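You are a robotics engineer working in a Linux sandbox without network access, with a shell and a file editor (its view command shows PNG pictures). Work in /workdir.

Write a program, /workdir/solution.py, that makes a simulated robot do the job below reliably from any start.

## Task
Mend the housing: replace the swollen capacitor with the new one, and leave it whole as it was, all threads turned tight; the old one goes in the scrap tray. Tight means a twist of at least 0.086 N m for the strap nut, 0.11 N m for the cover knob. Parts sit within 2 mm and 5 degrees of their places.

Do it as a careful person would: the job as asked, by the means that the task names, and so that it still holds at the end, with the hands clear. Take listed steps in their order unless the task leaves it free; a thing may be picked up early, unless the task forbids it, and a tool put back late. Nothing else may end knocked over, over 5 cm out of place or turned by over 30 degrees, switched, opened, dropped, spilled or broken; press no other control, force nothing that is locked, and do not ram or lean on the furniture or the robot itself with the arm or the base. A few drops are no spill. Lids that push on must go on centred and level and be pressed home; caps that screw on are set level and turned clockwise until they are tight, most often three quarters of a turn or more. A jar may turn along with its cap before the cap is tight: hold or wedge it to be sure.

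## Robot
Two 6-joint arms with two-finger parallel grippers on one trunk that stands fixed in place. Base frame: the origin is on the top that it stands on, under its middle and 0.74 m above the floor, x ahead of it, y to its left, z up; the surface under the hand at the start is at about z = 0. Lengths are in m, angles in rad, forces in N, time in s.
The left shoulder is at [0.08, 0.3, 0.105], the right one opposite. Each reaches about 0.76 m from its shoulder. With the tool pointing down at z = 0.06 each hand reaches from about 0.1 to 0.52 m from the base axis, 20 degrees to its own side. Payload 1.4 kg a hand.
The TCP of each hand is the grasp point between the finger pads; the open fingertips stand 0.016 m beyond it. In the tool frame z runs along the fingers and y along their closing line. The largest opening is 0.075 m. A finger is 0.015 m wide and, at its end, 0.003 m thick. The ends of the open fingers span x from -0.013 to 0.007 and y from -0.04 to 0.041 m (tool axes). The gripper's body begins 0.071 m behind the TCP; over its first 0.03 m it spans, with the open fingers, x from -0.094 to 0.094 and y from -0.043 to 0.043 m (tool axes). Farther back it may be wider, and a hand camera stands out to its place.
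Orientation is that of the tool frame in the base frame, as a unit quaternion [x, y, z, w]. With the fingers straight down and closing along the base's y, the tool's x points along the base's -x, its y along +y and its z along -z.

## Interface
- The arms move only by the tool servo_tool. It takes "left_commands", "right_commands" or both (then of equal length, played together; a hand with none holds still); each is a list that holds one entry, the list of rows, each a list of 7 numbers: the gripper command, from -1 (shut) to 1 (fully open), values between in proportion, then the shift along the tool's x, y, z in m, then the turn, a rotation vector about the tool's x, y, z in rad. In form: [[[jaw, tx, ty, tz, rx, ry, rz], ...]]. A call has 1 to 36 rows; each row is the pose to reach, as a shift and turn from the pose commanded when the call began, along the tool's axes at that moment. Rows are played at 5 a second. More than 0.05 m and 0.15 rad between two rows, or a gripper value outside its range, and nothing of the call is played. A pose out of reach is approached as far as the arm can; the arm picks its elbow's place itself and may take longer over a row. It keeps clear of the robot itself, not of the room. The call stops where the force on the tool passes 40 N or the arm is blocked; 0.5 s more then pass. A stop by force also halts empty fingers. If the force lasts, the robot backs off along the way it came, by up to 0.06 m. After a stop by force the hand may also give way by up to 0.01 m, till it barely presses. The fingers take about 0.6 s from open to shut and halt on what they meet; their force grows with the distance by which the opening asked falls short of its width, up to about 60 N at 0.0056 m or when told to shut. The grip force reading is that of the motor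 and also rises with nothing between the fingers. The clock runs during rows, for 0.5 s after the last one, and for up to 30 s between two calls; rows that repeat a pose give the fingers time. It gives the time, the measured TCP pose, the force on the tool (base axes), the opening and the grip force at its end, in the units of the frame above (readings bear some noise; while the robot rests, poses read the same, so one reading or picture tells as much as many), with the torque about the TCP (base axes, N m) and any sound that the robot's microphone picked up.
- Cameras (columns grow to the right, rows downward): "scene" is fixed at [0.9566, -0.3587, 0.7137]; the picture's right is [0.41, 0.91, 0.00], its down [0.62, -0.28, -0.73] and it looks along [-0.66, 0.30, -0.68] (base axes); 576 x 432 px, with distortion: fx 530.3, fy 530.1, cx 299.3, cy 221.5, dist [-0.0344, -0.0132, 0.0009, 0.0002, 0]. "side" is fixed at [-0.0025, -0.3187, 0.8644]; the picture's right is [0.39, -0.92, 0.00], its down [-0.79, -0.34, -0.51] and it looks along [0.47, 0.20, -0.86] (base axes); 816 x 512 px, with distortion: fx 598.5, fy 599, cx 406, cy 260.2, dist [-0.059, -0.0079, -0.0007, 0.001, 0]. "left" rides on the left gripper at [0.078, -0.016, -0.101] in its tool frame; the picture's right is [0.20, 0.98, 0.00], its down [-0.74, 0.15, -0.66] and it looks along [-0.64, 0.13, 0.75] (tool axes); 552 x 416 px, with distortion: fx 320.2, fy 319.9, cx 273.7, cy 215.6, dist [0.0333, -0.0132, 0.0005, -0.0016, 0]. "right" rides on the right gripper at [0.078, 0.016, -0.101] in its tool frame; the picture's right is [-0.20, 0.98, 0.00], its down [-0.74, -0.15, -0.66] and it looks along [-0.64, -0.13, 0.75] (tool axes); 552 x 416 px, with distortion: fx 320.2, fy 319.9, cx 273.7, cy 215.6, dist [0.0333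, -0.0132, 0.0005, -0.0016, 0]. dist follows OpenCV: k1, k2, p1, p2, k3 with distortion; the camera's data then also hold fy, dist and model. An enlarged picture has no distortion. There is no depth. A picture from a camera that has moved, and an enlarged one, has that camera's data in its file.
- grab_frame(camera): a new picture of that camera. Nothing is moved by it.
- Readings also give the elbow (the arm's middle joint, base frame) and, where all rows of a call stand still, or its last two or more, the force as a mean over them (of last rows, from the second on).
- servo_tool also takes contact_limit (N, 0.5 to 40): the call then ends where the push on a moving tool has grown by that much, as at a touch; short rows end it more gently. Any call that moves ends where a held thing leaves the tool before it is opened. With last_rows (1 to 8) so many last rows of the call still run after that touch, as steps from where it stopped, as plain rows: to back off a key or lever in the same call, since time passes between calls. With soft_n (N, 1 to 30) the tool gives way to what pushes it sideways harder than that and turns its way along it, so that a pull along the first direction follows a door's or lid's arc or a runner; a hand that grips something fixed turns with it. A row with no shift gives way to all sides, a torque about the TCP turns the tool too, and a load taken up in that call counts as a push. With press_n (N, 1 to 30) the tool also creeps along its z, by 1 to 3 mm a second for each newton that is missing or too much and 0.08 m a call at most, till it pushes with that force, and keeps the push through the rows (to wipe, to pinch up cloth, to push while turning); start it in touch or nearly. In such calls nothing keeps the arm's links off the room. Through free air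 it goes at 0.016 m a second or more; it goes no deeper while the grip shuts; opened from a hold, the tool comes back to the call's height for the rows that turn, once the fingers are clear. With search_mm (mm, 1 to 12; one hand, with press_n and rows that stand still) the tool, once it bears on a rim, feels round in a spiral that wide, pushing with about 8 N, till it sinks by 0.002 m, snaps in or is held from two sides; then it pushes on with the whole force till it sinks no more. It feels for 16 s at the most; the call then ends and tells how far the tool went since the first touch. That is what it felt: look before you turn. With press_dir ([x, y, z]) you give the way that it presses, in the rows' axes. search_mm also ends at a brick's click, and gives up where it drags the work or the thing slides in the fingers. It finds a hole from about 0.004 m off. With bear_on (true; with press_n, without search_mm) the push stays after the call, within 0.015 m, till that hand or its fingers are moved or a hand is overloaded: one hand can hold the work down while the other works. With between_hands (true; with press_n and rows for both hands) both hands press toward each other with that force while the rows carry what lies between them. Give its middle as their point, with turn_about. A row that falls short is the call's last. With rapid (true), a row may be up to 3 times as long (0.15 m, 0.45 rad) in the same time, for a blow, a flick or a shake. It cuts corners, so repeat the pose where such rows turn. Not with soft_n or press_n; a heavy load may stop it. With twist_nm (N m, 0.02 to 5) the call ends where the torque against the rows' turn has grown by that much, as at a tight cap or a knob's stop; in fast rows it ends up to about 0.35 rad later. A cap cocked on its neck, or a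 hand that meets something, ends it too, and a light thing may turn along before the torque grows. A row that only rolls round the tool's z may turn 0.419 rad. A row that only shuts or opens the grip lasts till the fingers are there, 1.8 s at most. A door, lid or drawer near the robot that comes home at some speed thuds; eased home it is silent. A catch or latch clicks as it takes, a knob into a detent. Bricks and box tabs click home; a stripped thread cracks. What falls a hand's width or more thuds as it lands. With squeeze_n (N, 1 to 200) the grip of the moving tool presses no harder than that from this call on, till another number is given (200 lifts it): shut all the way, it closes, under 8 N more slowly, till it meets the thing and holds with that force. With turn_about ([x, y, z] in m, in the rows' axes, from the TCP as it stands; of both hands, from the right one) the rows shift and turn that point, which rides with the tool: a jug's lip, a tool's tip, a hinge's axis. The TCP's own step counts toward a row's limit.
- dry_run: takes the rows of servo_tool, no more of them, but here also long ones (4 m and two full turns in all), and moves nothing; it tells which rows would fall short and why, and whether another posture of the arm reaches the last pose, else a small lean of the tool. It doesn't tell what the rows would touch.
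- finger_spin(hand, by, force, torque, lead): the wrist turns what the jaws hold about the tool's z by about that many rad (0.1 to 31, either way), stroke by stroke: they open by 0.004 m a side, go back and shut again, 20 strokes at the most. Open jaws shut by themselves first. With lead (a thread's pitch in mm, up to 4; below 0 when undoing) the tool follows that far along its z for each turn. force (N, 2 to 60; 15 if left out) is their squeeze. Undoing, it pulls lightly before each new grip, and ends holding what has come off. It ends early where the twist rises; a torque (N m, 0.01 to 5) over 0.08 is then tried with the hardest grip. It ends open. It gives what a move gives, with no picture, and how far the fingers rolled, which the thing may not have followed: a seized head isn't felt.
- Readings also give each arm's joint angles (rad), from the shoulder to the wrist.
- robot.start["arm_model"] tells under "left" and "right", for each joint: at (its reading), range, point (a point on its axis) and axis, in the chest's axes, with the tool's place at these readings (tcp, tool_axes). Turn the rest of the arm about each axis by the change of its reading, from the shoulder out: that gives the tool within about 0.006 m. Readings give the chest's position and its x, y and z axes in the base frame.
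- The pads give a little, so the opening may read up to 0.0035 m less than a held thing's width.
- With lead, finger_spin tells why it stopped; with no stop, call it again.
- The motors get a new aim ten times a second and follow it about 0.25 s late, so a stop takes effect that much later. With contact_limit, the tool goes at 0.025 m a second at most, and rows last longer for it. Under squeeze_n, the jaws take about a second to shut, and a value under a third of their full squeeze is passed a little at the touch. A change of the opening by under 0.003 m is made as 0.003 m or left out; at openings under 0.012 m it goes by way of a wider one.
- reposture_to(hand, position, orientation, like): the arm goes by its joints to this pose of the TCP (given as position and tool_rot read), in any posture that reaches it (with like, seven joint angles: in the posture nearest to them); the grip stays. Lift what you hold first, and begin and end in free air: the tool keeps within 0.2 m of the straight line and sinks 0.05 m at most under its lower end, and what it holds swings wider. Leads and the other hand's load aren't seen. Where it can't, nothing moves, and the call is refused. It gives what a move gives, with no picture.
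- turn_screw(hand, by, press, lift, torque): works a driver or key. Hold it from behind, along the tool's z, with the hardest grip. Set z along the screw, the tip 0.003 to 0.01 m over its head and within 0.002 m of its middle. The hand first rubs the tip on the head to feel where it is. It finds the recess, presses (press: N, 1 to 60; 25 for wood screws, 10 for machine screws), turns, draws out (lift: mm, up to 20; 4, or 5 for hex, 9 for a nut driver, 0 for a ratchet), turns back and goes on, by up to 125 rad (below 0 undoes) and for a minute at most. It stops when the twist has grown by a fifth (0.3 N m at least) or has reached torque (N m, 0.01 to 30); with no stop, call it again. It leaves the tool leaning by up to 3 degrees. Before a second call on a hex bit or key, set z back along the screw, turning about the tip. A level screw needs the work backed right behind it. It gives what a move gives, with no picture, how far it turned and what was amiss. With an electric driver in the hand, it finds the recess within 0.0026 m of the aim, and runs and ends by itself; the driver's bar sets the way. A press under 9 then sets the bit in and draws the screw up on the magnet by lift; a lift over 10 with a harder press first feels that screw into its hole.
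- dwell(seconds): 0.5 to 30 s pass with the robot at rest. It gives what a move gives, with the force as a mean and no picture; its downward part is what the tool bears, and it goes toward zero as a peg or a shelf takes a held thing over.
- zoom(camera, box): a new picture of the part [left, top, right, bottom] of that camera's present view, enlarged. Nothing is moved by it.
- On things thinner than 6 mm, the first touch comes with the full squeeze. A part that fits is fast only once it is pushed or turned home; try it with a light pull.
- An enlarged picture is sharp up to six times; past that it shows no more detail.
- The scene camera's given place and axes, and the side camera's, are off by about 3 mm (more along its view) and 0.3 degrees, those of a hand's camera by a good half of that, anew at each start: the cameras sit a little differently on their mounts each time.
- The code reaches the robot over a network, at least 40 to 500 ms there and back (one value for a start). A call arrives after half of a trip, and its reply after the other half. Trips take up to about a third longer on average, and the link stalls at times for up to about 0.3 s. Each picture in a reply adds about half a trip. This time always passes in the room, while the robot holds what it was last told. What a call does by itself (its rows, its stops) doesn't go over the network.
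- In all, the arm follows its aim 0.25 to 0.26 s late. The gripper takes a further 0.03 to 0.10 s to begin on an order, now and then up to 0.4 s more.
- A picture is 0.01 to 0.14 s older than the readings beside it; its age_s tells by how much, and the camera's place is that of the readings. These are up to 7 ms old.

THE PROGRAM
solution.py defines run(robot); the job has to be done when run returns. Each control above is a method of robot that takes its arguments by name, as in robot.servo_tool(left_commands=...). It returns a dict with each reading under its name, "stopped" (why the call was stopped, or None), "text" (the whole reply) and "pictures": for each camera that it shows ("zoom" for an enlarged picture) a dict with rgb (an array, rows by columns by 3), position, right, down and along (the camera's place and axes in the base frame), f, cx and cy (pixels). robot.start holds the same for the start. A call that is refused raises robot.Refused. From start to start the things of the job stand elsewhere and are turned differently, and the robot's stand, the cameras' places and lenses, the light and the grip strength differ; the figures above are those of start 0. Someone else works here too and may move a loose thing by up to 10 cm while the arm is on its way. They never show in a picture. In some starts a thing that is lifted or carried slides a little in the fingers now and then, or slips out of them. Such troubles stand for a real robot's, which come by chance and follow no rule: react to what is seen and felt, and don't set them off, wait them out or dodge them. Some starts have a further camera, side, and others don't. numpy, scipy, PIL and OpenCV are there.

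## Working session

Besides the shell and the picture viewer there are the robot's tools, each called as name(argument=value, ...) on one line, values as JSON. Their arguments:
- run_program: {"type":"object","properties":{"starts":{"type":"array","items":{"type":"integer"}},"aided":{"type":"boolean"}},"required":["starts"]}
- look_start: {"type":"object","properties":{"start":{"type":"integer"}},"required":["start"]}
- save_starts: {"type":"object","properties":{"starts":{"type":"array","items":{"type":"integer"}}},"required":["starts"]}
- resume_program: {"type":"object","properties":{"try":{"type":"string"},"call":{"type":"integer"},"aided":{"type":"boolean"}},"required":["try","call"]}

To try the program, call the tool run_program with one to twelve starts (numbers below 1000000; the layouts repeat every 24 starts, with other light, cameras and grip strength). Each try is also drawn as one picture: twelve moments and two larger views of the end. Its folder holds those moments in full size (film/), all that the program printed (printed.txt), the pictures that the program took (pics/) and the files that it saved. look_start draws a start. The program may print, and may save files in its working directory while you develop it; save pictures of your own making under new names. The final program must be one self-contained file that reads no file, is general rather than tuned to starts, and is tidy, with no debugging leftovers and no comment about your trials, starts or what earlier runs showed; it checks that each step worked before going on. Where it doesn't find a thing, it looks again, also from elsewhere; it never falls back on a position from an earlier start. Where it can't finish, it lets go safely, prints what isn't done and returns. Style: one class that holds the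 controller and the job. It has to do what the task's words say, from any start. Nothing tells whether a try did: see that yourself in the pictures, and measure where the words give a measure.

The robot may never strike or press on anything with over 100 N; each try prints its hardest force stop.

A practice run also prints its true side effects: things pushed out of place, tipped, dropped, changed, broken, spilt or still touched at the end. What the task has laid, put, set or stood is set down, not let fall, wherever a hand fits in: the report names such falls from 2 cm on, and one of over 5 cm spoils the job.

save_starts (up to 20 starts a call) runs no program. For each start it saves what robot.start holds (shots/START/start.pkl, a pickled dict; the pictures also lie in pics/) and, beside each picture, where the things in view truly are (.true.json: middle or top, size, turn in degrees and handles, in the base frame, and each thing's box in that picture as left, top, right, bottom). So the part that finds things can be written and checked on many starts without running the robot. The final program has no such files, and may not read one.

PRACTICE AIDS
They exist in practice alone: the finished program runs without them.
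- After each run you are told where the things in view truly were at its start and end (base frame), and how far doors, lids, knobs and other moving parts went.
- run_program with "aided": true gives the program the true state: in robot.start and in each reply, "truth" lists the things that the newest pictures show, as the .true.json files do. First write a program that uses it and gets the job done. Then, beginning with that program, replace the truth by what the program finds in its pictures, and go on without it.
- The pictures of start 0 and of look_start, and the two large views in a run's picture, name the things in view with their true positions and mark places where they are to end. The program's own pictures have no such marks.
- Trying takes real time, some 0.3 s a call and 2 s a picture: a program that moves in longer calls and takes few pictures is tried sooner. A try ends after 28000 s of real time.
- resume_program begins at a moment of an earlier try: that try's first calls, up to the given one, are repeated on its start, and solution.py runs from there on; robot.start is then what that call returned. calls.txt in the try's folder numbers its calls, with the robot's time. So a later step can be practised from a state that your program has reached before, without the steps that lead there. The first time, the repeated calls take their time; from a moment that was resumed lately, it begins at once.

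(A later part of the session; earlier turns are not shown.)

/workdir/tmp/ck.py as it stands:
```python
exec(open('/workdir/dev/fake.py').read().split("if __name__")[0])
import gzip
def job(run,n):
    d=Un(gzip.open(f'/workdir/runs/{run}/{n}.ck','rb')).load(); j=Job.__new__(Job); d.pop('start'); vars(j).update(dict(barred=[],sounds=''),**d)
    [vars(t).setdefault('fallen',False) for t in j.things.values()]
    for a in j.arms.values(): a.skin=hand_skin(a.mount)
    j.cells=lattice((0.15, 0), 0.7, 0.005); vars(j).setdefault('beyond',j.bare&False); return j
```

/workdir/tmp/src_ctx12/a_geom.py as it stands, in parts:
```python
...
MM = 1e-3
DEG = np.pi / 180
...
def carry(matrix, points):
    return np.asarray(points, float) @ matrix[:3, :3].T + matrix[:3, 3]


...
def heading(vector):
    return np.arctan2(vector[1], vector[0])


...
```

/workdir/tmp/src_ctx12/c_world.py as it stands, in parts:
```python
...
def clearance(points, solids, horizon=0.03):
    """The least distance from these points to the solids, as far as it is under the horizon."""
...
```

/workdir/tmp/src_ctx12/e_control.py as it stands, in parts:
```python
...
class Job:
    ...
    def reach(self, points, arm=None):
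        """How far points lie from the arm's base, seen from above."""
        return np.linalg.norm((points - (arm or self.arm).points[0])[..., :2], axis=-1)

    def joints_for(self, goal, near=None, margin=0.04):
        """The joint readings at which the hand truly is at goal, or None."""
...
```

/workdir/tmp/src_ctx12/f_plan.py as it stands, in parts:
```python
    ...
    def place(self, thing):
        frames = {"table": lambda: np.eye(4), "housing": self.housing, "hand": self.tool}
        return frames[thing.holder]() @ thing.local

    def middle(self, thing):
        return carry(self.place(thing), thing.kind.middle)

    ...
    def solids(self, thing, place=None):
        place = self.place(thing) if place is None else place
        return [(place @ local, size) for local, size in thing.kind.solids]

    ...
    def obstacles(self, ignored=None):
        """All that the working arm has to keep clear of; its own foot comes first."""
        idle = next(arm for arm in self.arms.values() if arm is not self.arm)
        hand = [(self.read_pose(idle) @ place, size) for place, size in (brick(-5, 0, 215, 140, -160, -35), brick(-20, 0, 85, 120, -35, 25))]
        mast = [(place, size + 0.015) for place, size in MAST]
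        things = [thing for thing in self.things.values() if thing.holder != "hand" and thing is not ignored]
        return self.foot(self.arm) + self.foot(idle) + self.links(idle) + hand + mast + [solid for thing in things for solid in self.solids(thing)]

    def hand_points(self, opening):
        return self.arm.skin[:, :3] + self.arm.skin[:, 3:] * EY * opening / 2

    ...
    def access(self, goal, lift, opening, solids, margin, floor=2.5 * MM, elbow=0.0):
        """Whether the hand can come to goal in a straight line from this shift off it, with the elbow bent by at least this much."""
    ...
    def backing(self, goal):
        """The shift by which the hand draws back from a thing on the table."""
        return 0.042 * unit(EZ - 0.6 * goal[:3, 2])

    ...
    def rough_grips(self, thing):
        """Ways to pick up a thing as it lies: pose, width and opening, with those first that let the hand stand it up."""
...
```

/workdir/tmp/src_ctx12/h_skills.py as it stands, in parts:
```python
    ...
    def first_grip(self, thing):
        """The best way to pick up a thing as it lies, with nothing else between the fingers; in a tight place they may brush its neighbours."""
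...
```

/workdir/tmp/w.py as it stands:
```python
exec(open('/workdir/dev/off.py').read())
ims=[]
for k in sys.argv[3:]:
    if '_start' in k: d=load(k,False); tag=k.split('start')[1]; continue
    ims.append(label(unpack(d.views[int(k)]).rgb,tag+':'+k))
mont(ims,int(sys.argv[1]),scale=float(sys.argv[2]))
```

```bash
cd /workdir; grep -n -A8 "STEP 3" runs/042_start6/trace.txt | cut -c1-150;  grep -n -A8 "STEP 3" runs/041_start126/trace.txt | cut -c1-150; cat > tmp/q1.py <<'E'
exec(open('/workdir/tmp/ck.py').read())
from collections import Counter
for run in ['048_start6','042_start6','041_start126']:
    j=job(run,4); t=j.things['new capacitor']; print(run, j.middle(t)*1e3, j.place(t)[:3,2], j.middle(j.things['board'])*1e3, heading(j.things['board'].local[:3,0])/DEG, 'r',j.reach(j.middle(t)))
    t0=time.time()
    try:
        g,w,o=j.first_grip(t); print('  grip',g[:3,3]*1e3,g[:3,2],w,o,time.time()-t0)
    except Mishap as e: print('  ',e,time.time()-t0)
    grips=j.rough_grips(t); others=j.obstacles(t); solids=others+j.solids(t)
    C=Counter()
    for goal,w,o in grips:
        o=w+.45*(o-w); pts=carry(goal,j.hand_points(o)); q=j.joints_for(goal)
        if q is None: C['unreach']+=1; continue
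        c=[clearance(pts,[s]) for s in solids]; k=int(np.argmin(c))
        if min(c)<-3*MM: C['hit%d/%d'%(k,len(solids))]+=1; continue
        if pts[:,2].min()<2.5*MM: C['floor']+=1; continue
        if not j.access(goal,j.backing(goal),o,solids,-3*MM,2.5*MM,0): C['path']+=1; continue
        if clearance(carry(goal,j.hand_points(w)),others)<-3*MM: C['shut']+=1; continue
        C['ok']+=1
    print('  ',C)
E
python3 tmp/q1.py; sed -n 1,306p src/e_control.py
```

```text
9:12 20 == STEP 3 find the new capacitor real 22
10-17 27   sight_flat  board d[ -4.5 -13.8   0. ] r[0.  0.  0.2] sup 0.67 n262 v6 err[-3. -8.  0.]
11-18 27   make_out  new capacitor d[-19.7 -22.6  24.3] r[-95.1  26.9 -25.3] sup 0.95 n115 v7 err[-0. -9. -1.] tilt 98/97
12-18 27   spot  new capacitor d[-19.7 -22.6  24.3] r[-95.1  26.9 -25.3] err[-0. -9. -1.] tilt 98/97
13-18 27 == STEP 4 stand the new capacitor ready real 35
14-25 44   sight  new capacitor d[2.4 0.7 2. ] r[0.7 0.8 0.8] sup 0.94 n119 v8 err[ 2. -8.  1.] tilt 98/97
15-29 48   sight  new capacitor d[2.  1.  0.5] r[0.2 0.2 0.3] sup 1.00 n139 v9 err[ 4. -7.  1.] tilt 97/97
16-41 61    MISS gap 64.0/37.5
17-46 67 !! Mishap the fingers missed the new capacitor @ prepare>stand_up>pick>missed>missed
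9:12 23 == STEP 3 find the new capacitor real 30
10-17 32   sight_flat  board d[-4.9  1.6  0. ] r[ 0.  0. -0.] sup 0.73 n265 v6 err[ 0. -3.  0.]
11-19 32   make_out  new capacitor d[-12.5 -26.9  23.7] r[-95.3  25.8 -25.5] sup 0.91 n115 v8 err[ 2. -4. -2.] tilt 98/97
12-19 32   spot  new capacitor d[-12.5 -26.9  23.7] r[-95.3  25.8 -25.5] err[ 2. -4. -2.] tilt 98/97
13-19 32 == STEP 4 stand the new capacitor ready real 48
14-27 54   sight  new capacitor d[ 0.4 -0.5  0.5] r[1.  1.4 0.7] sup 0.92 n112 v9 err[ 2. -4. -1.] tilt 97/97
15-31 59   sight  new capacitor d[ 0.5  0.5 -0.2] r[ 0.  -0.1 -0.5] sup 1.00 n128 v10 err[ 3. -4. -1.] tilt 97/97
16-41 72    MISS gap 67.0/37.5
17-46 78 !! Mishap the fingers missed the new capacitor @ prepare>stand_up>pick>missed>missed
048_start6 [732.01 -63.76  18.26] [ 0.51  0.85 -0.15] [703.4 -91.1  10. ] -157.07964778728717 r 0.7123630645496434
   the new capacitor lies where the hand cannot take it 23.122640371322632
   Counter({'unreach': 2584, 'floor': 8})
042_start6 [731.7  -63.7   21.79] [ 0.54  0.83 -0.13] [703.31 -90.63  10.  ] 21.60726949158073 r 0.7120884093933212
  grip [722.92 -66.75  34.73] [ 0.7   0.47 -0.53] 0.0375 0.0635356431989674 5.574504613876343
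   Counter({'unreach': 2580, 'floor': 6, 'ok': 6})
041_start126 [734.3  -58.94  21.27] [ 0.53  0.84 -0.13] [706.09 -86.05  10.  ] 22.20369840683886 r 0.7161314489913471
  grip [724.62 -60.52  34.22] [ 0.75  0.39 -0.53] 0.0375 0.06658996938995747 5.4558844566345215
   Counter({'unreach': 2585, 'floor': 5, 'ok': 2})


# ------------------------------------------------------------------ the job

class Unfinished(Exception):
    """The job cannot go on."""


class Mishap(Exception):
    """A step went wrong and may be tried again."""


# What the readings miss, and where the housing stands: the joints' offsets, ripple and play, the shift and tilt of the arm's
# foot, the shift of the hand off its roll axis, the turn of its camera about the fingertips, and the housing's x, y and yaw.
BEND, FOOT, HAND, CAMERA, SITE = slice(0, 19), slice(19, 24), slice(24, 27), slice(27, 30), slice(30, 33)
FIX_DOUBT = np.r_[np.r_[1.2, 1.2, 1.2, 2, 2, 3, [0.25] * 12, 0.05] * DEG, [5 * MM] * 3, [0.7 * DEG] * 2,
                  MM, MM, 0.3 * MM, [0.2 * DEG] * 3, 4 * MM, 4 * MM, 0.05]
FLEX = np.array([0, 0.05, 0.12, 0.33, 1.1, 0]) * DEG  # how far each joint gives for each N m
PLAY = np.array([-0.12, 0, 0, 0, 0, 0]) * DEG  # how far each joint stays behind its motor
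SLACK = np.array([3.5, 6.5, 9, 5.5, 2, 4]) * 1e-3  # how far each joint trails its command
STRETCHED = 0.9  # the angle of the elbow under which the arm is slow to settle
ROLLS = np.array([0, 0.5, -0.5, 1, -1, 1.3, -1.3, 1.55, -1.55, 1.8, -1.8])  # yaws of the hand from the outward direction
WIDE = 0.075
HOVER = 0.024  # the height over a part of the housing at which the hand arrives and leaves
# Steps round a seat that has been missed, in ever other directions and slowly widening.
PROBES = [(1 + count / 12) * level(2.4 * count) for count in range(13)]


class Job:
    def __init__(self, robot):
        self.robot = robot
        self.reading = robot.start
        self.arms = {side: self.read_arm(side) for side in ("left", "right")}
        self.arm = self.arms["right"]
        self.things = {}
        self.held = None
        self.sightings = []
        self.reserved = {}
        self.barred = []
        self.sounds = ""
        self.cells = lattice((0.15, 0), 0.7, 0.005)
        self.bare, self.beyond = np.zeros((2, len(self.cells)), bool)
        self.yaw_known = False

    # -------------------------------------------------------------- readings

    def read_arm(self, side):
        start = self.robot.start
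        model = start["arm_model"][side]
        chest = pose(start["chest position"], np.array(start["chest axes"], float).T)
        limits = np.array(model["range"])[JOINTS]
        tool = pose(model["tcp"], Rotation.from_matrix(np.array(model["tool_axes"]).T).as_matrix())
        arm = SimpleNamespace(side=side, at=np.array(model["at"])[JOINTS], low=limits[:, 0], high=limits[:, 1],
                              points=carry(chest, np.array(model["point"])[JOINTS]), tool=chest @ tool,
                              axes=unit(np.array(model["axis"])[JOINTS]) @ chest[:3, :3].T, lens=make_view(start["pictures"][side]),
                              lens_shift=np.zeros(3), jaw=1.0, sense=0.0, lead=np.zeros(6), guess=0 * FIX_DOUBT, fix=0 * FIX_DOUBT)
        arm.mount = inverse(self.read_pose(arm)) @ arm.lens.pose
        arm.skin = hand_skin(arm.mount)
        return arm

    def receive(self, reading):
        self.reading = reading
        self.sounds += str(reading.get("heard", ""))

    def value(self, name, arm=None):
        return np.asarray(self.reading[f"{(arm or self.arm).side}_{name}"], float)

    def joints(self, arm=None):
        return self.value("joint angles", arm)[JOINTS]

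    def gap(self):
        return float(self.value("finger_gap"))

    def read_pose(self, arm=None):
        arm = arm or self.arm
        return pose(self.value("position", arm), chain(arm, self.joints(arm))[0][:3, :3])

    def fine_joints(self):
        """The joint readings, refined by the finer reading of the hand's position."""
        q = self.joints()
        tool, points, axes = chain(self.arm, q)
        return q + np.linalg.pinv(jacobian(tool[:3, 3], points, axes)[:3], 0.05) @ (self.value("position") - tool[:3, 3])

    def bending(self, q, sense):
        """How the corrections of the joints act on their angles."""
        return np.c_[np.eye(6), np.diag(np.sin(2 * q)), np.diag(np.cos(2 * q)), np.eye(6)[0] * sense]

    def true_arm(self, q, sense=None):
        """The arm's model with the corrections that hold near this posture."""
        arm, sense = self.arm, self.arm.sense if sense is None else sense
        error = FLEX * gravity_torques(*chain(arm, q)) + PLAY * sense + self.bending(q, sense) @ arm.fix[BEND]
        foot = nudged(pose(arm.points[0]), np.r_[arm.fix[FOOT], 0]) @ pose(-arm.points[0])
        return SimpleNamespace(at=arm.at - error, points=carry(foot, arm.points), axes=arm.axes @ foot[:3, :3].T,
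                               tool=foot @ arm.tool @ pose(arm.fix[HAND]), low=arm.low, high=arm.high)

    def true_chain(self, q, sense=None):
        return chain(self.true_arm(q, sense), q)

    def true_pose(self, q, read, sense):
        return self.true_chain(q, sense)[0] @ inverse(chain(self.arm, q)[0]) @ read

    def tool(self):
        """Where the hand truly is, as far as is known."""
        return self.true_pose(self.joints(), self.read_pose(), self.arm.sense)

    def camera_mount(self):
        return pose(TIP, rot(self.arm.fix[CAMERA])) @ pose(self.arm.lens_shift - TIP) @ self.arm.mount

    def housing(self):
        x, y, yaw = self.arm.fix[SITE]
        return upright((x, y, 0), yaw)

    def outward(self, point):
        return heading(point - self.arm.points[0])

    def hand_yaw(self):
        tool = self.tool()
        out = self.outward(tool[:3, 3])
        return out + wrap(facing(tool) - out)

    def reach(self, points, arm=None):
        """How far points lie from the arm's base, seen from above."""
        return np.linalg.norm((points - (arm or self.arm).points[0])[..., :2], axis=-1)

    def joints_for(self, goal, near=None, margin=0.04):
        """The joint readings at which the hand truly is at goal, or None."""
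        arm, q = self.arm, near
        if near is None:
            out, q = self.outward(goal[:3, 3]), arm.at.copy()
            q[0] += arm.axes[0, 2] * wrap(out - self.outward(arm.tool[:3, 3]))
            q[5] += np.sign(arm.axes[5, 2]) * wrap(facing(goal) - out)
            if not arm.low[5] - 0.5 < q[5] < arm.high[5] + 0.5:
                return None
        for _ in range(2):
            q = solve_joints(self.true_arm(q), goal, q, margin)
            if q is None:
                break
        return q

    # -------------------------------------------------------------- learning the arm's errors

    def note(self, view, place, information, flat=False):
        """Take a sighting of the housing, or of something flat on the table, into the arm's corrections."""
        turn = np.kron(np.eye(2), view.pose[:3, :3])
        self.sightings.append(SimpleNamespace(q=view.q, sense=view.sense, read=view.read, flat=flat,
                                              seen=inverse(view.pose) @ place, information=turn.T @ information @ turn))
        self.calibrate(view.q)
        self.place_view(view)
        return view.pose @ self.sightings[-1].seen

    def calibrate(self, near):
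        """Fit the corrections to all sightings, trusting most the recent ones from postures like this one."""
        arm = self.arm
        for _ in range(3):
            normal = np.diag(1 / FIX_DOUBT ** 2)
            target = normal @ (arm.guess - arm.fix)
            for age, sighting in enumerate(self.sightings[::-1]):
                tool, points, axes = self.true_chain(sighting.q, sighting.sense)
                tool = tool @ inverse(chain(arm, sighting.q)[0]) @ sighting.read
                camera = tool @ self.camera_mount()
                place = camera @ sighting.seen
                by_joints = jacobian(place[:3, 3], points, axes)
                by_turn = jacobian(place[:3, 3], carry(tool, TIP), tool[:3, :3].T)
                by_tilt = jacobian(place[:3, 3], points[:1], np.eye(3)[:2])
                rates = np.c_[by_joints @ self.bending(sighting.q, sighting.sense), np.eye(6)[:, :3], by_tilt,
                              np.eye(6)[:, :3] @ tool[:3, :3], by_turn, -np.eye(6)[:, [0, 1, 5]] * (not sighting.flat)]
                turn = np.kron(np.eye(2), camera[:3, :3])
                spread = np.linalg.inv(turn @ sighting.information @ turn.T + 1e-3 * np.eye(6))
                slack = (0.01 + min(0.09, 0.3 * np.abs(sighting.q - near).max() + 0.02 * age)) * DEG
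                doubt = [1, 1, 0.7 * MM, 0.5 * DEG, 0.5 * DEG, 10] if sighting.flat else [0.1 * MM] * 3 + [0.1 * DEG] * 3
                weight = np.linalg.inv(spread + by_joints @ by_joints.T * slack ** 2 + np.diag(doubt) ** 2)
                error = difference(flattened(place) if sighting.flat else self.housing(), place)
                sighting.misfit = error @ weight @ error
                weight /= 1 + sighting.misfit / 60
                normal += rates.T @ weight @ rates
                target += rates.T @ weight @ error
            arm.fix += np.linalg.solve(normal, target)

    def move_housing(self, place):
        """Take it that the housing now stands at this place, and keep what its sightings have taught."""
        place = flattened(place)
        change = inverse(self.housing()) @ place
        for sighting in self.sightings:
            if not sighting.flat:
                sighting.seen = sighting.seen @ change
        step = np.r_[place[:2, 3], heading(place[:3, 0])] - self.arm.fix[SITE]
        self.arm.guess[SITE] += step
        self.arm.fix[SITE] += step

    # -------------------------------------------------------------- moving

    def command(self, rows, bound=False, **options):
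        """Play rows, and keep track of how far each joint's command leads the joint; bound: something holds the hand."""
        arm, before = self.arm, self.fine_joints()
        aim = chain(arm, before + arm.lead)[0] @ pose(rows[-1][1:4], rot(rows[-1][4:]))
        self.receive(self.robot.servo_tool(**{f"{arm.side}_commands": [rows]}, **options))
        stopped = self.reading["stopped"]
        aimed = None if stopped else solve_joints(arm, aim, self.joints(), -0.1)
        if not stopped and (aimed is None or aimed[2] < STRETCHED or not bound and (np.abs(aimed - self.joints()) > SLACK + 0.02).any()):
            self.come_to_rest()
        elif stopped and self.held:
            self.receive(self.robot.dwell(seconds=1.5))
        after = self.fine_joints()
        arm.sense = float(np.clip(arm.sense + (after[0] - before[0]) / 0.003, -1, 1))
        arm.lead = np.zeros(6) if aimed is None else aimed - after
        if not bound:
            arm.lead = np.clip(arm.lead, -SLACK, SLACK)
        if self.held and self.gap() < 0.75 * min(self.held.width, self.held.kind.size.min()):
            name = self.held.name
            self.lose(self.held)
            raise Mishap(f"the {name} slipped out of the fingers")
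        if stopped and "twist_nm" not in options:
            raise Mishap(f"a move was cut short: {stopped}")
        return stopped

    def come_to_rest(self):
        for _ in range(6):
            before = self.value("position")
            self.receive(self.robot.dwell(seconds=0.5))
            if np.linalg.norm(self.value("position") - before) < 0.8 * MM:
                break

    def play(self, path, jaw=None, **options):
        """Move through these joint readings, taking up the joints' slack, after setting the jaw if that is given."""
        arm, rows, stopped = self.arm, [], None
        last, lead, poses = self.fine_joints(), np.clip(arm.lead, -SLACK, SLACK), []
        for q in path:
            lead, last = np.clip(lead + 1.5 * (q - last), -SLACK, SLACK), q
            poses.append(chain(arm, np.clip(q + lead, arm.low, arm.high))[0])
        if jaw is not None:
            arm.jaw, rows = jaw, [[jaw, 0, 0, 0, 0, 0, 0]]
        while (poses or rows) and not stopped:
            origin, last, turn = inverse(chain(arm, self.fine_joints() + arm.lead)[0]), np.eye(4), np.zeros(3)
            while poses:
                step = difference(origin @ poses[0], last)
                count = int(max(np.linalg.norm(step[:3]) / 0.048, np.linalg.norm(step[3:]) / (0.44 if "rapid" in options else 0.148))) + 1
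                if len(rows) + count > 36:
                    break
                for k in range(count):
                    row = nudged(last, step * (k + 1) / count)
                    turn = unwound(rotvec(row), turn)
                    rows.append([arm.jaw, *row[:3, 3].tolist(), *turn.tolist()])
                last = origin @ poses.pop(0)
            stopped, rows = self.command(rows, **options), []
        return stopped

    def straight(self, goal, pace=0.03, start=None, near=None, margin=0.005):
        """Joint readings along a straight line to goal, or None where the arm cannot follow it."""
        start, near = (self.tool(), self.joints()) if start is None else (start, near)
        step = difference(goal, start)
        count = int(max(np.linalg.norm(step[:3]) / pace, np.linalg.norm(step[3:]) / min(0.13, 20 * pace))) + 1
        path = []
        for k in range(count):
            near = self.joints_for(nudged(start, step * (k + 1) / count), near, margin)
            if near is None:
                return None
            path.append(near)
        return path

    def slide(self, goal, pace=0.02, **options):
        path = self.straight(goal, pace)
        if path is None:
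            raise Mishap("a place is out of the arm's reach")
        return self.play(path, **options)

    def follow(self, poses, **options):
        """Move through poses that lie close together."""
        q, path = self.joints(), []
        for goal in poses:
            q = self.joints_for(goal, q, 0.005)
            if q is None:
                raise Mishap("a place is out of the arm's reach")
            path.append(q)
        return self.play(path, **options)

    def draw_back(self, shift):
        """Move the hand as much of this shift as the arm can, or else straight up."""
        shifts = (share * way for way in (shift, np.linalg.norm(shift) * EZ) for share in (1, 0.8, 0.6, 0.3))
        self.play(next(filter(None, (self.straight(shifted(self.tool(), way), 0.01) for way in shifts)), []))

    def rise(self, height):
        self.draw_back(height * EZ)

    def off(self, goal):
        """How far the fingertips are from where this pose has them."""
        return np.linalg.norm(carry(self.tool(), TIP) - carry(goal, TIP))

    def settle(self, goal, tolerance=0.5 * MM, tries=3):
        """Creep to goal until the hand rests within tolerance of it."""
        for _ in range(tries):
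            error = difference(goal, self.tool())
            if np.linalg.norm(error[:3]) + 0.03 * np.linalg.norm(error[3:]) < tolerance:
                break
            self.slide(goal, 0.01)

    def sweep(self, q0, q1):
        """Joint readings in even steps from one posture to another."""
        fine = [chain(self.arm, q0 + (q1 - q0) * share)[0] for share in np.linspace(0, 1, 9)]
        steps = np.array([difference(b, a) for a, b in zip(fine, fine[1:])])
        length = max(np.linalg.norm(steps[:, :3], axis=1).max() / 0.04, np.linalg.norm(steps[:, 3:], axis=1).max() / 0.13)
        count = int(max(8 * length, np.abs(q1 - q0).max() / 0.16)) + 1
        return [q0 + (q1 - q0) * (k + 1) / count for k in range(count)]

    def set_jaw(self, opening=None, **options):
        """Open the fingers to this width, or shut them."""
        self.play([], jaw_for(opening), **options)
```

```bash
cd /workdir; cat src/c_world.py; sed -n 1,110p src/d_parts.py; sed -n 13,45p runs/042_start6/trace.txt | cut -c1-150;  sed -n 13,40p runs/041_start126/trace.txt | cut -c1-150; python3 tmp/w.py 2 1 048_start6 6 7
```

```text
# ------------------------------------------------------------------ solids and the robot's own shape

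# A solid is a pose and a size: a radius for a ball, radius and height for a cylinder, or the three sides of a box.

def drum(x, y, radius, low, high):
    return pose(np.array([x, y, (low + high) / 2]) * MM), np.array([radius, high - low]) * MM


def brick(x, y, length, width, low, high, yaw=0.0):
    return upright(np.array([x, y, (low + high) / 2]) * MM, yaw), np.array([length, width, high - low]) * MM


def grown(box, margin):
    return box[0], box[1] + 2 * margin


def distances(points, solid):
    place, size = solid
    local = (points - place[:3, 3]) @ place[:3, :3]
    if len(size) == 1:
        return np.linalg.norm(local, axis=1) - size[0]
    if len(size) == 2:
        beyond = np.c_[np.hypot(local[:, 0], local[:, 1]) - size[0], np.abs(local[:, 2]) - size[1] / 2]
    else:
        beyond = np.abs(local) - size / 2
    return np.linalg.norm(beyond.clip(0), axis=1) + beyond.max(1).clip(max=0)


def skin(solid, spacing):
    """Points on the surface of a solid."""
    place, size = solid
    half = size / 2 if len(size) == 3 else np.r_[size[0], size[0], size[-1] / len(size)]
    grid = np.stack(np.meshgrid(*(np.linspace(-1, 1, int(2 * side / spacing) + 2) for side in half)), -1).reshape(-1, 3)
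    grid = grid[np.abs(grid).max(1) == 1]
    if len(size) < 3:
        curved = grid[:, :4 - len(size)]
        curved[:] = unit(curved) * np.abs(curved).max(1, keepdims=True)
    return carry(place, grid * half)


def clearance(points, solids, horizon=0.03):
    """The least distance from these points to the solids, as far as it is under the horizon."""
    low, high = points.min(0) - horizon, points.max(0) + horizon
    least = horizon
    for place, size in solids:
        half = np.abs(place[:3, :3]) @ (size / 2 if len(size) == 3 else np.r_[size[0], size[0], size[-1] / len(size)])
        if (place[:3, 3] + half > low).all() and (place[:3, 3] - half < high).all():
            near = points[(np.abs(points - place[:3, 3]) < half + least).all(1)]
            least = min(least, distances(near, (place, size)).min(initial=least))
    return least


def grounded(points, solids):
    """Points of the table, raised onto those solids over them that are low enough, or round and broad enough, to lie on."""
    heights = np.zeros(len(points))
    for solid in solids:
        top = solid[0][2, 3] + solid[1][-1] / 2
        if top < (0.08 if len(solid[1]) == 2 and solid[1][0] > 0.05 else 0.016):
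            heights = np.maximum(heights, top * (distances(points + (top - MM) * EZ, solid) < 0))
    return points + heights[:, None] * EZ


MAST = [drum(0, 0, 47, 0, 90), (pose((-0.075, 0, 0.34), rot(-EY * 0.26)), np.array([0.032, 0.6]))]
LINK = 0.05  # radius of the arm's links
FINGER = [(15.9, -6, 2.5), (-15.5, -32, 8), (-38, -55, 17), (-49, -96, 22), (-66, -96, 22)]  # z, back edge and thickness in mm


def finger_solids(gap):
    """Convex pieces that cover the fingers and the slide behind them, in the tool frame."""
    pieces = [corners((-0.096, -0.06, -0.09), (-0.003, 0.06, -0.066))]
    for side in (1, -1):
        slabs = [np.array([[x * MM, side * (gap / 2 + depth * MM), z * MM] for x in (7, back) for depth in (0, thick)])
                 for z, back, thick in FINGER]
        pieces += [np.vstack(pair) for pair in zip(slabs, slabs[1:])]
    return pieces


def hand_skin(mount):
    """Points on the hand in the tool frame, each with the way in which it moves as the fingers open."""
    depths, backs, thicknesses = np.array(FINGER[::-1]).T
    levels = np.r_[np.arange(15.9, -22, -3), np.arange(-26, -64, -6)]
    finger = np.vstack([skin(brick((7 + back) / 2, thick / 2, 7 - back, thick, z, z), (3.5 if z > -22 else 8) * MM)
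                        for z, back, thick in zip(levels, np.interp(levels, depths, backs), np.interp(levels, depths, thicknesses))])
    finger = np.unique(finger, axis=0)
    stalk = np.linspace((0, 0, -0.1), mount[:3, 3] - 0.012 * mount[:3, 2], 8)
    body = np.vstack([skin(brick(-44, 0, 104, 86, -90, -62), 14 * MM), skin(drum(-44, 0, 32, -150, -90), 20 * MM),
                      skin((mount @ pose((0, 0, -0.012)), np.full(3, 0.026)), 10 * MM), stalk + 0.008 * EZ])
    return np.vstack([np.c_[finger, np.ones(len(finger))], np.c_[finger * (1, -1, 1), -np.ones(len(finger))],
                      np.c_[body, np.zeros(len(body))]])


def link_points(points):
    """Points along the arm, from above the shoulder to the wrist."""
    return np.vstack([np.linspace(points[1], points[2], 7)[2:], np.linspace(points[2], points[3], 7)[1:], points[4:]])


def finger_outline(gap):
    def shape(eye):
        parts = []
        for side in (1, -1):
            def at(x, depth, z):
                return np.array([x * MM, side * (gap / 2 + depth * MM), z * MM])
            parts.append(edge(at(6, 3.3, 11), at(6, 7.7, -13), side * EY, 1))
            parts.append(edge(at(5, 0.3, 15.9), at(5, 1.7, 15.9), EZ, 1, 0.4 * MM))
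            if side * eye[1] < gap / 2 - 6 * MM:
                parts.append(edge(at(-7.9, 0, 12), at(-27.1, 0.5, -10), -side * EY, 1))
                parts.append(edge(at(4, 0, 14.6), at(-2.5, 0, 14.6), -side * EY, 1))
        return np.vstack(parts)
    return shape


# ------------------------------------------------------------------ the things of the job

# Each thing's frame lies under its middle as it stands upright. The housing's x runs along the strap.
STUDS = np.array([[-31.25, -31.25, 0], [31.25, -31.25, 0]]) * MM
SOCKET = STUDS.mean(0)
SWITCH = brick(-26.3, 28.2, 23.4, 19.4, 15, 32.2, 35.3 * DEG)
TERMINAL = brick(27.3, 28.3, 30.4, 14, 15, 27.4, -35.3 * DEG)
PLATE, STRAP_GRIP = brick(0, 0, 76, 14, 0, 2.4), brick(0, 0, 23.8, 11.7, 2.4, 13.5)
PLUG, CAN = brick(0, 0, 24, 10, 0, 7), brick(0, 0, 38, 20, 7, 37)
PLANK, RAILS = brick(0, 0, 120, 120, 0, 11), [brick(0, y, 38, 5, 11, 20) for y in (8, -8)]
CUP = [brick(*level(turn)[:2] * 61, 3.5, 17, 0, 58, turn) for turn in np.arange(24) * np.pi / 12]  # the cover's wall
SHEET = pose((0, -0.0965, 0.002), rot(EX * 60 * DEG))


def foot_outline(eye):
    return np.vstack([ring(EZ * 0.3 * MM, 70 * MM, eye, 150, 1, "near"),
                      ring(EZ * 10.6 * MM, 66.05 * MM, eye, 150, 1, "brow", 4.37 * MM)])


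def cover_outline(eye):
    boss = np.vstack([barrel(14.05 * MM, 0.06, 71.75 * MM, eye, 48), ring(EZ * 71.75 * MM, 4.85 * MM, eye, 24, 1)])
    boss = np.vstack([boss[boss[:, 2] > 0.0602], ring(EZ * 60 * MM, 14 * MM, eye, 40, 1, "near")])
    shell = unhidden(barrel(62.2 * MM, 0, 60.13 * MM, eye, 150, 7 * MM, 2.5 * MM), eye, [(0, 0, 0.014, 0.06, 0.072)])
    hole_shows = eye[2] < -0.01 and np.linalg.norm(eye[:2]) * 0.058 / (0.058 - eye[2]) < 0.052
    return np.vstack([shell, unhidden(boss, eye, [(0, 0, 0.0605, 0, 0.0555)]), ring(EZ * 58 * MM, 4.85 * MM, eye, 24 * hole_shows, 1)])


def closed_outline(eye):
    foot = unhidden(foot_outline(eye), eye, [(0, 0, 0.0605, 0, 0.0715), (0, 0, 0.0632, 0, 0.024)])
    dome = np.vstack([ring(EZ * 69.13 * MM, 55.19 * MM, eye, 150, 1, "brow", 7 * MM),
                      ring(EZ * 26.9 * MM, 64.9 * MM, eye, 150, 1, "near"), ring(EZ * 76 * MM, 14 * MM, eye, 40, 1, "near")])
    return np.vstack([foot, unhidden(dome, eye, [(0, 0, 0.0605, 0.016, 0.0715), (0, 0, 0.016, 0.082, 0.108)])])


def rim_outline(eye):
    return np.vstack([unhidden(foot_outline(eye), eye, [(0, 0, 0.0665, 0.02, 0.025)]),
                      ring(EZ * 23.4 * MM, 66 * MM, eye, 150, 1, "brow", MM),
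                      ring(EZ * 23.35 * MM, 63 * MM, eye, 120, -1, "near"),
                      ring(EZ * 14.9 * MM, 62 * MM, eye, 120, -1, "far")])


def open_outline(inside):
    """The open housing with these parts in it."""
    post = [(0, 0, 0.0048, 0.015, 0.0975)]
    pillars = [(x, y, 0.0054, 0.015, 0.055) for x, y, _ in STUDS]
    nuts = [(x, y, 0.0098, 0.057, 0.075) for k, (x, y, _) in enumerate(STUDS) if f"nut {k + 1}" in inside]
    loose = [brick(0, -31.25, 43, 25, 16, 56)] if any("capacitor" in name for name in inside) else []
    if "strap" in inside:
        loose += [brick(0, -31.25, 77, 15, 54.5, 58.5), brick(0, -31.25, 25.5, 13.5, 57, 70)]

    def shape(eye):
        blocks = np.vstack([block(*SWITCH, eye, 1, MM), block(*TERMINAL, eye, 0, 0.7 * MM, True),
                            ring(SWITCH[0][:3, 3] + 12.6 * MM * EZ, 3.8 * MM, eye, 16, -1, "far"),
                            oblong(SOCKET + 23.8 * MM * EZ, 0.038, 0.022, MM), oblong(SOCKET + 23.8 * MM * EZ, 0.025, 0.011, MM)])
        stem = np.vstack([flanks(CENTRE, 3.9 * MM, 0.025, 0.082, eye, 0, 2 * MM), flanks(CENTRE, 4.1 * MM, 0.087, 0.094, eye, 0, MM),
                          ring(EZ * 0.097, 3.1 * MM, eye, 16)])
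        legs = np.vstack([part for stud in STUDS for part in (flanks(stud, 4.8 * MM, 0.025, 0.054, eye, 0, 2 * MM),
                          flanks(stud, 2.5 * MM, 0.059, 0.065, eye, 0, MM), ring(stud + 67.9 * MM * EZ, 1.5 * MM, eye, 12))])
        parts = [unhidden(rim_outline(eye), eye, post + pillars + nuts, loose + [grown(SWITCH, MM), grown(TERMINAL, MM)]),
                 unhidden(blocks[blocks[:, 2] > 0.017], eye, post + pillars + nuts, loose),
                 unhidden(stem, eye, pillars + nuts, loose), unhidden(legs, eye, post + nuts, loose)]
        if "strap" in inside:
            parts.append(unhidden(block(pose(SOCKET + 55.3 * MM * EZ) @ STRAP_GRIP[0], STRAP_GRIP[1], eye, 0, MM), eye, post + nuts))
        return np.vstack(parts)
    return shape


def knob_outline(eye):
    bore = ring(CENTRE, 4.2 * MM, eye, 28 if eye[2] < -0.02 else 0)
    return np.vstack([barrel(12.2 * MM, 0, 17.7 * MM, eye, 48, 3.9 * MM), bore])


def nut_outline(eye):
    return np.vstack([barrel(8.55 * MM, 0, 11.85 * MM, eye, 40), ring(EZ * (11.85 * MM if eye[2] > 6 * MM else 0), 2.9 * MM, eye, 16)])


def strap_outline(eye):
    """The plate mirrors what is round it, so where it lies on the ground only those of its sides show well that are turned away."""
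    sides, below = oblong(2.4 * MM * EZ, 0.076, 0.0135, 4 * MM, 2 * MM), eye[2] < -0.02
    plate = [sides[below | (((eye - sides[:, :3]) * sides[:, 6:9]).sum(1) < 0)]] + [ring((x, 0, 2.4 * MM), 2.95 * MM, eye, 24) for x in STUDS[:, 0]]
    grip = unhidden(block(*STRAP_GRIP, eye, 0, 1.2 * MM, spacing=MM), eye, boxes=[grown(PLATE, 0.4 * MM)] * int(below))
    return np.vstack([unhidden(np.vstack(plate), eye, boxes=[grown(STRAP_GRIP, 0.4 * MM)] * int(not below)), grip])


def capacitor_outline(eye):
    plug = block(*PLUG, eye, 0, MM, spacing=MM)
    return np.vstack([unhidden(block(*CAN, eye, 0, 1.3 * MM), eye, boxes=[brick(0, 0, 25, 11, -0.5, 6.5)]),
                      unhidden(plug[plug[:, 2] < 6 * MM], eye, boxes=[grown(CAN, 0.4 * MM)])])


def tray_outline(eye):
    return np.vstack([block(*brick(0, 0, 130, 110, 0, 30), eye, 1, MM, spacing=3 * MM), oblong(0.03 * EZ, 0.124, 0.104, 8 * MM, 8 * MM)])


def board_outline(eye):
    return np.vstack([block(*PLANK, eye, 1, 0.7 * MM, spacing=3 * MM)] + [block(*rail, eye, 0, 0.5 * MM) for rail in RAILS])


def leaflet_marks():
    """Points on the leaflet's face, weighted by how dark its drawings make them."""
    x, y = np.meshgrid(np.linspace(-195, 195, 16), np.linspace(12, 285, 11))
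    drawings = [(-152, 75, 37, 1), (50, 70, 44, 1), (151, 67, 45, 1), (-51, 38, 42, 0.5), (-152, 186, 40, 0.7),
                (-51, 186, 38, 0.5), (50, 186, 38, 0.4), (151, 186, 38, 0.35)]
    dark = sum(depth * np.clip((radius - np.hypot(x - a, y - b)) / 14 + 0.5, 0, 1) for a, b, radius, depth in drawings)
    weights = (dark - cv2.GaussianBlur(dark, (0, 0), 1.6, borderType=cv2.BORDER_REFLECT)).ravel()
    return carry(SHEET, np.c_[x.ravel(), y.ravel(), 0 * weights] * MM), weights / weights.clip(0).sum()


18 27 == STEP 4 stand the new capacitor ready real 35
25 44   sight  new capacitor d[2.4 0.7 2. ] r[0.7 0.8 0.8] sup 0.94 n119 v8 err[ 2. -8.  1.] tilt 98/97
29 48   sight  new capacitor d[2.  1.  0.5] r[0.2 0.2 0.3] sup 1.00 n139 v9 err[ 4. -7.  1.] tilt 97/97
41 61    MISS gap 64.0/37.5
46 67 !! Mishap the fingers missed the new capacitor @ prepare>stand_up>pick>missed>missed
55 78   sight_flat  board d[-0.8  0.4  0. ] r[0.  0.  0.7] sup 0.75 n265 v10 err[-3. -7.  0.]
56 78   make_out  new capacitor d[-4.7 -1.3 -4. ] r[-2.1 -1.3 -0.3] sup 0.91 n115 v11 err[-1. -8. -3.] tilt 99/97
56 78   spot  new capacitor d[-4.7 -1.3 -4. ] r[-2.1 -1.3 -0.3] err[-1. -8. -3.] tilt 99/97
60 91   sight  new capacitor d[ 1.  -0.3  1.2] r[ 0.9  0.2 -0.2] sup 0.95 n118 v12 err[ 0. -9. -2.] tilt 98/97
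64 95   sight  new capacitor d[2.7 1.3 0. ] r[0.4 0.5 0.9] sup 0.98 n129 v13 err[ 3. -7. -2.] tilt 98/97
76 108    MISS gap 64.0/37.5
80 112 !! Mishap the fingers missed the new capacitor @ prepare>stand_up>pick>missed>missed
89 123   sight_flat  board d[ 0.7 -0.7  0. ] r[ 0.   0.  -0.2] sup 0.73 n266 v14 err[-3. -8.  0.]
90 123   make_out  new capacitor d[-3.6 -1.2 -0.3] r[-0.8 -0.4 -1.1] sup 0.91 n115 v15 err[-1. -9. -2.] tilt 98/97
90 123   spot  new capacitor d[-3.6 -1.2 -0.3] r[-0.8 -0.4 -1.1] err[-1. -9. -2.] tilt 98/97
94 137   sight  new capacitor d[ 0.  -0.3  0.6] r[0.9 0.7 1. ] sup 0.96 n113 v16 err[-1. -9. -1.] tilt 98/97
98 142   sight  new capacitor d[ 0.8  1.4 -0.4] r[-0.  -0.  -1.3] sup 1.00 n132 v17 err[ 0. -8. -2.] tilt 98/97
106 150  grasp new capacitor lean 58 r 703
108 154    gap 36.9/37.5
111 157   sight_held  new capacitor d[-4.8  0.6 12.1] r[ 0.2 -8.1  0.5] sup 1.00 n108 v18
112 171  DROP new capacitor [513.1  17.5  98.6]
114 174 !! Mishap the new capacitor slipped out of the fingers @ prepare>stand_up>set_down>approach>play>set_jaw>play>play>command>command
124 186   make_out  new capacitor d[-98.9  14.9  11.6] r[ 85.9 -43.3  59.4] sup 0.98 n133 v21 err[-2. -3.  1.] tilt 90/90
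124 186   spot  new capacitor d[-98.9  14.9  11.6] r[ 85.9 -43.3  59.4] err[-2. -3.  1.] tilt 90/90
128 195   sight  new capacitor d[-1.8 -0.2 -1.4] r[ 0.3 -2.8 -0.9] sup 0.98 n102 v22 err[-4. -4.  0.] tilt 90/90
130 196   sight  new capacitor d[-2.1  1.3 -1.7] r[-4.7 -1.1  3.1] sup 0.99 n102 v23 err[-5. -2. -0.] tilt 85/90
134 200  grasp new capacitor lean 53 r 453
135 202    gap 44.5/37.5
137 204   sight_held  new capacitor d[-0.6  0.6 -3.6] r[ 3.  -4.7  0.7] sup 1.00 n75 v24
140 211   sight_held  new capacitor d[-0.1  0.2 -0.4] r[-0.  -0.6 -0. ] sup 0.96 n77 v25
142 214   press 4 -> 2.2 off [ 2.4 -0.2] F [-1.9 -1.6  6.6] <genexpr>
142 214  release new capacitor table [ 440.4 -302.5   13. ] tilt 91
146 218   sight  new capacitor d[ 1.6 -1.1 -0.7] r[-1.1  1.1  0.5] sup 0.97 n102 v26 err[-6. -5.  2.] tilt 90/90
19 32 == STEP 4 stand the new capacitor ready real 48
27 54   sight  new capacitor d[ 0.4 -0.5  0.5] r[1.  1.4 0.7] sup 0.92 n112 v9 err[ 2. -4. -1.] tilt 97/97
31 59   sight  new capacitor d[ 0.5  0.5 -0.2] r[ 0.  -0.1 -0.5] sup 1.00 n128 v10 err[ 3. -4. -1.] tilt 97/97
41 72    MISS gap 67.0/37.5
46 78 !! Mishap the fingers missed the new capacitor @ prepare>stand_up>pick>missed>missed
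55 90   sight_flat  board d[ 0.1 -0.6  0. ] r[0. 0. 0.] sup 0.74 n264 v11 err[ 0. -4.  0.]
57 90   make_out  new capacitor d[-0.9 -0.4 -0.2] r[-1.5 -1.3 -0.2] sup 0.94 n115 v13 err[ 2. -4. -2.] tilt 98/97
57 90   spot  new capacitor d[-0.9 -0.4 -0.2] r[-1.5 -1.3 -0.2] err[ 2. -4. -2.] tilt 98/97
62 121   sight  new capacitor d[-0.9 -0.6  0.6] r[ 0.9  0.7 -0.1] sup 0.96 n113 v14 err[ 1. -5. -1.] tilt 98/97
65 125   sight  new capacitor d[ 1.2  0.7 -0.8] r[0.6 0.2 0.5] sup 0.98 n110 v15 err[ 2. -4. -2.] tilt 97/97
67 128  grasp new capacitor lean 58 r 707
69 132    gap 37.7/37.5
72 135   sight_held  new capacitor d[-4.5 -0.5 13.6] r[-1.7 -4.6 -0.6] sup 0.99 n100 v16
74 153   sight_held  new capacitor d[-0.3 -0.2  0.6] r[-1.1 -0.3 -0.5] sup 0.99 n100 v17
76 157   press 4 -> 2.5 off [6.6 6.3] F [ 1.8 -0.1  3.9] <genexpr>
76 157  release new capacitor table [288.  -85.7  17.1] tilt 95
80 161   sight  new capacitor d[ 2.5 -0.3 -1.9] r[ 3.4 -0.6  0.3] sup 0.88 n138 v18 err[0. 1. 5.] tilt 91/90
83 168   sight  new capacitor d[-1.3  1.7 -3. ] r[1.7 0.6 0.2] sup 0.98 n136 v19 err[-1.  3.  2.] tilt 90/90
85 170   sight  new capacitor d[ 0.8 -0.4 -1.2] r[ 0.1 -0.6  0.1] sup 0.96 n135 v20 err[-0.  3.  1.] tilt 89/90
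89 176  grasp new capacitor lean 10 r 330
90 178    gap 36.3/37.0
92 180   sight_held  new capacitor d[-1.   0.1 -1.6] r[-0.   1.1  0.1] sup 0.98 n85 v21
94 188   sight_held  new capacitor d[ 0.2 -0.  -0.3] r[-0.  -0.5  0.2] sup 0.98 n85 v22
96 192   press 4 -> 1.1 off [-1.1 -0.7] F [ 1.8 -0.9  6.7] <genexpr>
96 192  release new capacitor table [ 432.  -302.2   11.2] tilt 90
100 195   sight  new capacitor d[ 1.8 -0.4  0.6] r[-3.5 -1.6 -0.9] sup 1.00 n137 v23 err[-2. -2.  2.] tilt 91/90
103 202   sight  new capacitor d[-0.7  0.6  2.2] r[2.8 1.5 1.1] sup 0.99 n102 v24 err[-3. -2.  4.] tilt 90/90
105 204   sight  new capacitor d[-0.   0.5  0.2] r[-0.1 -0.2 -0.5] sup 1.00 n102 v25 err[-3. -1.  4.] tilt 90/90
```

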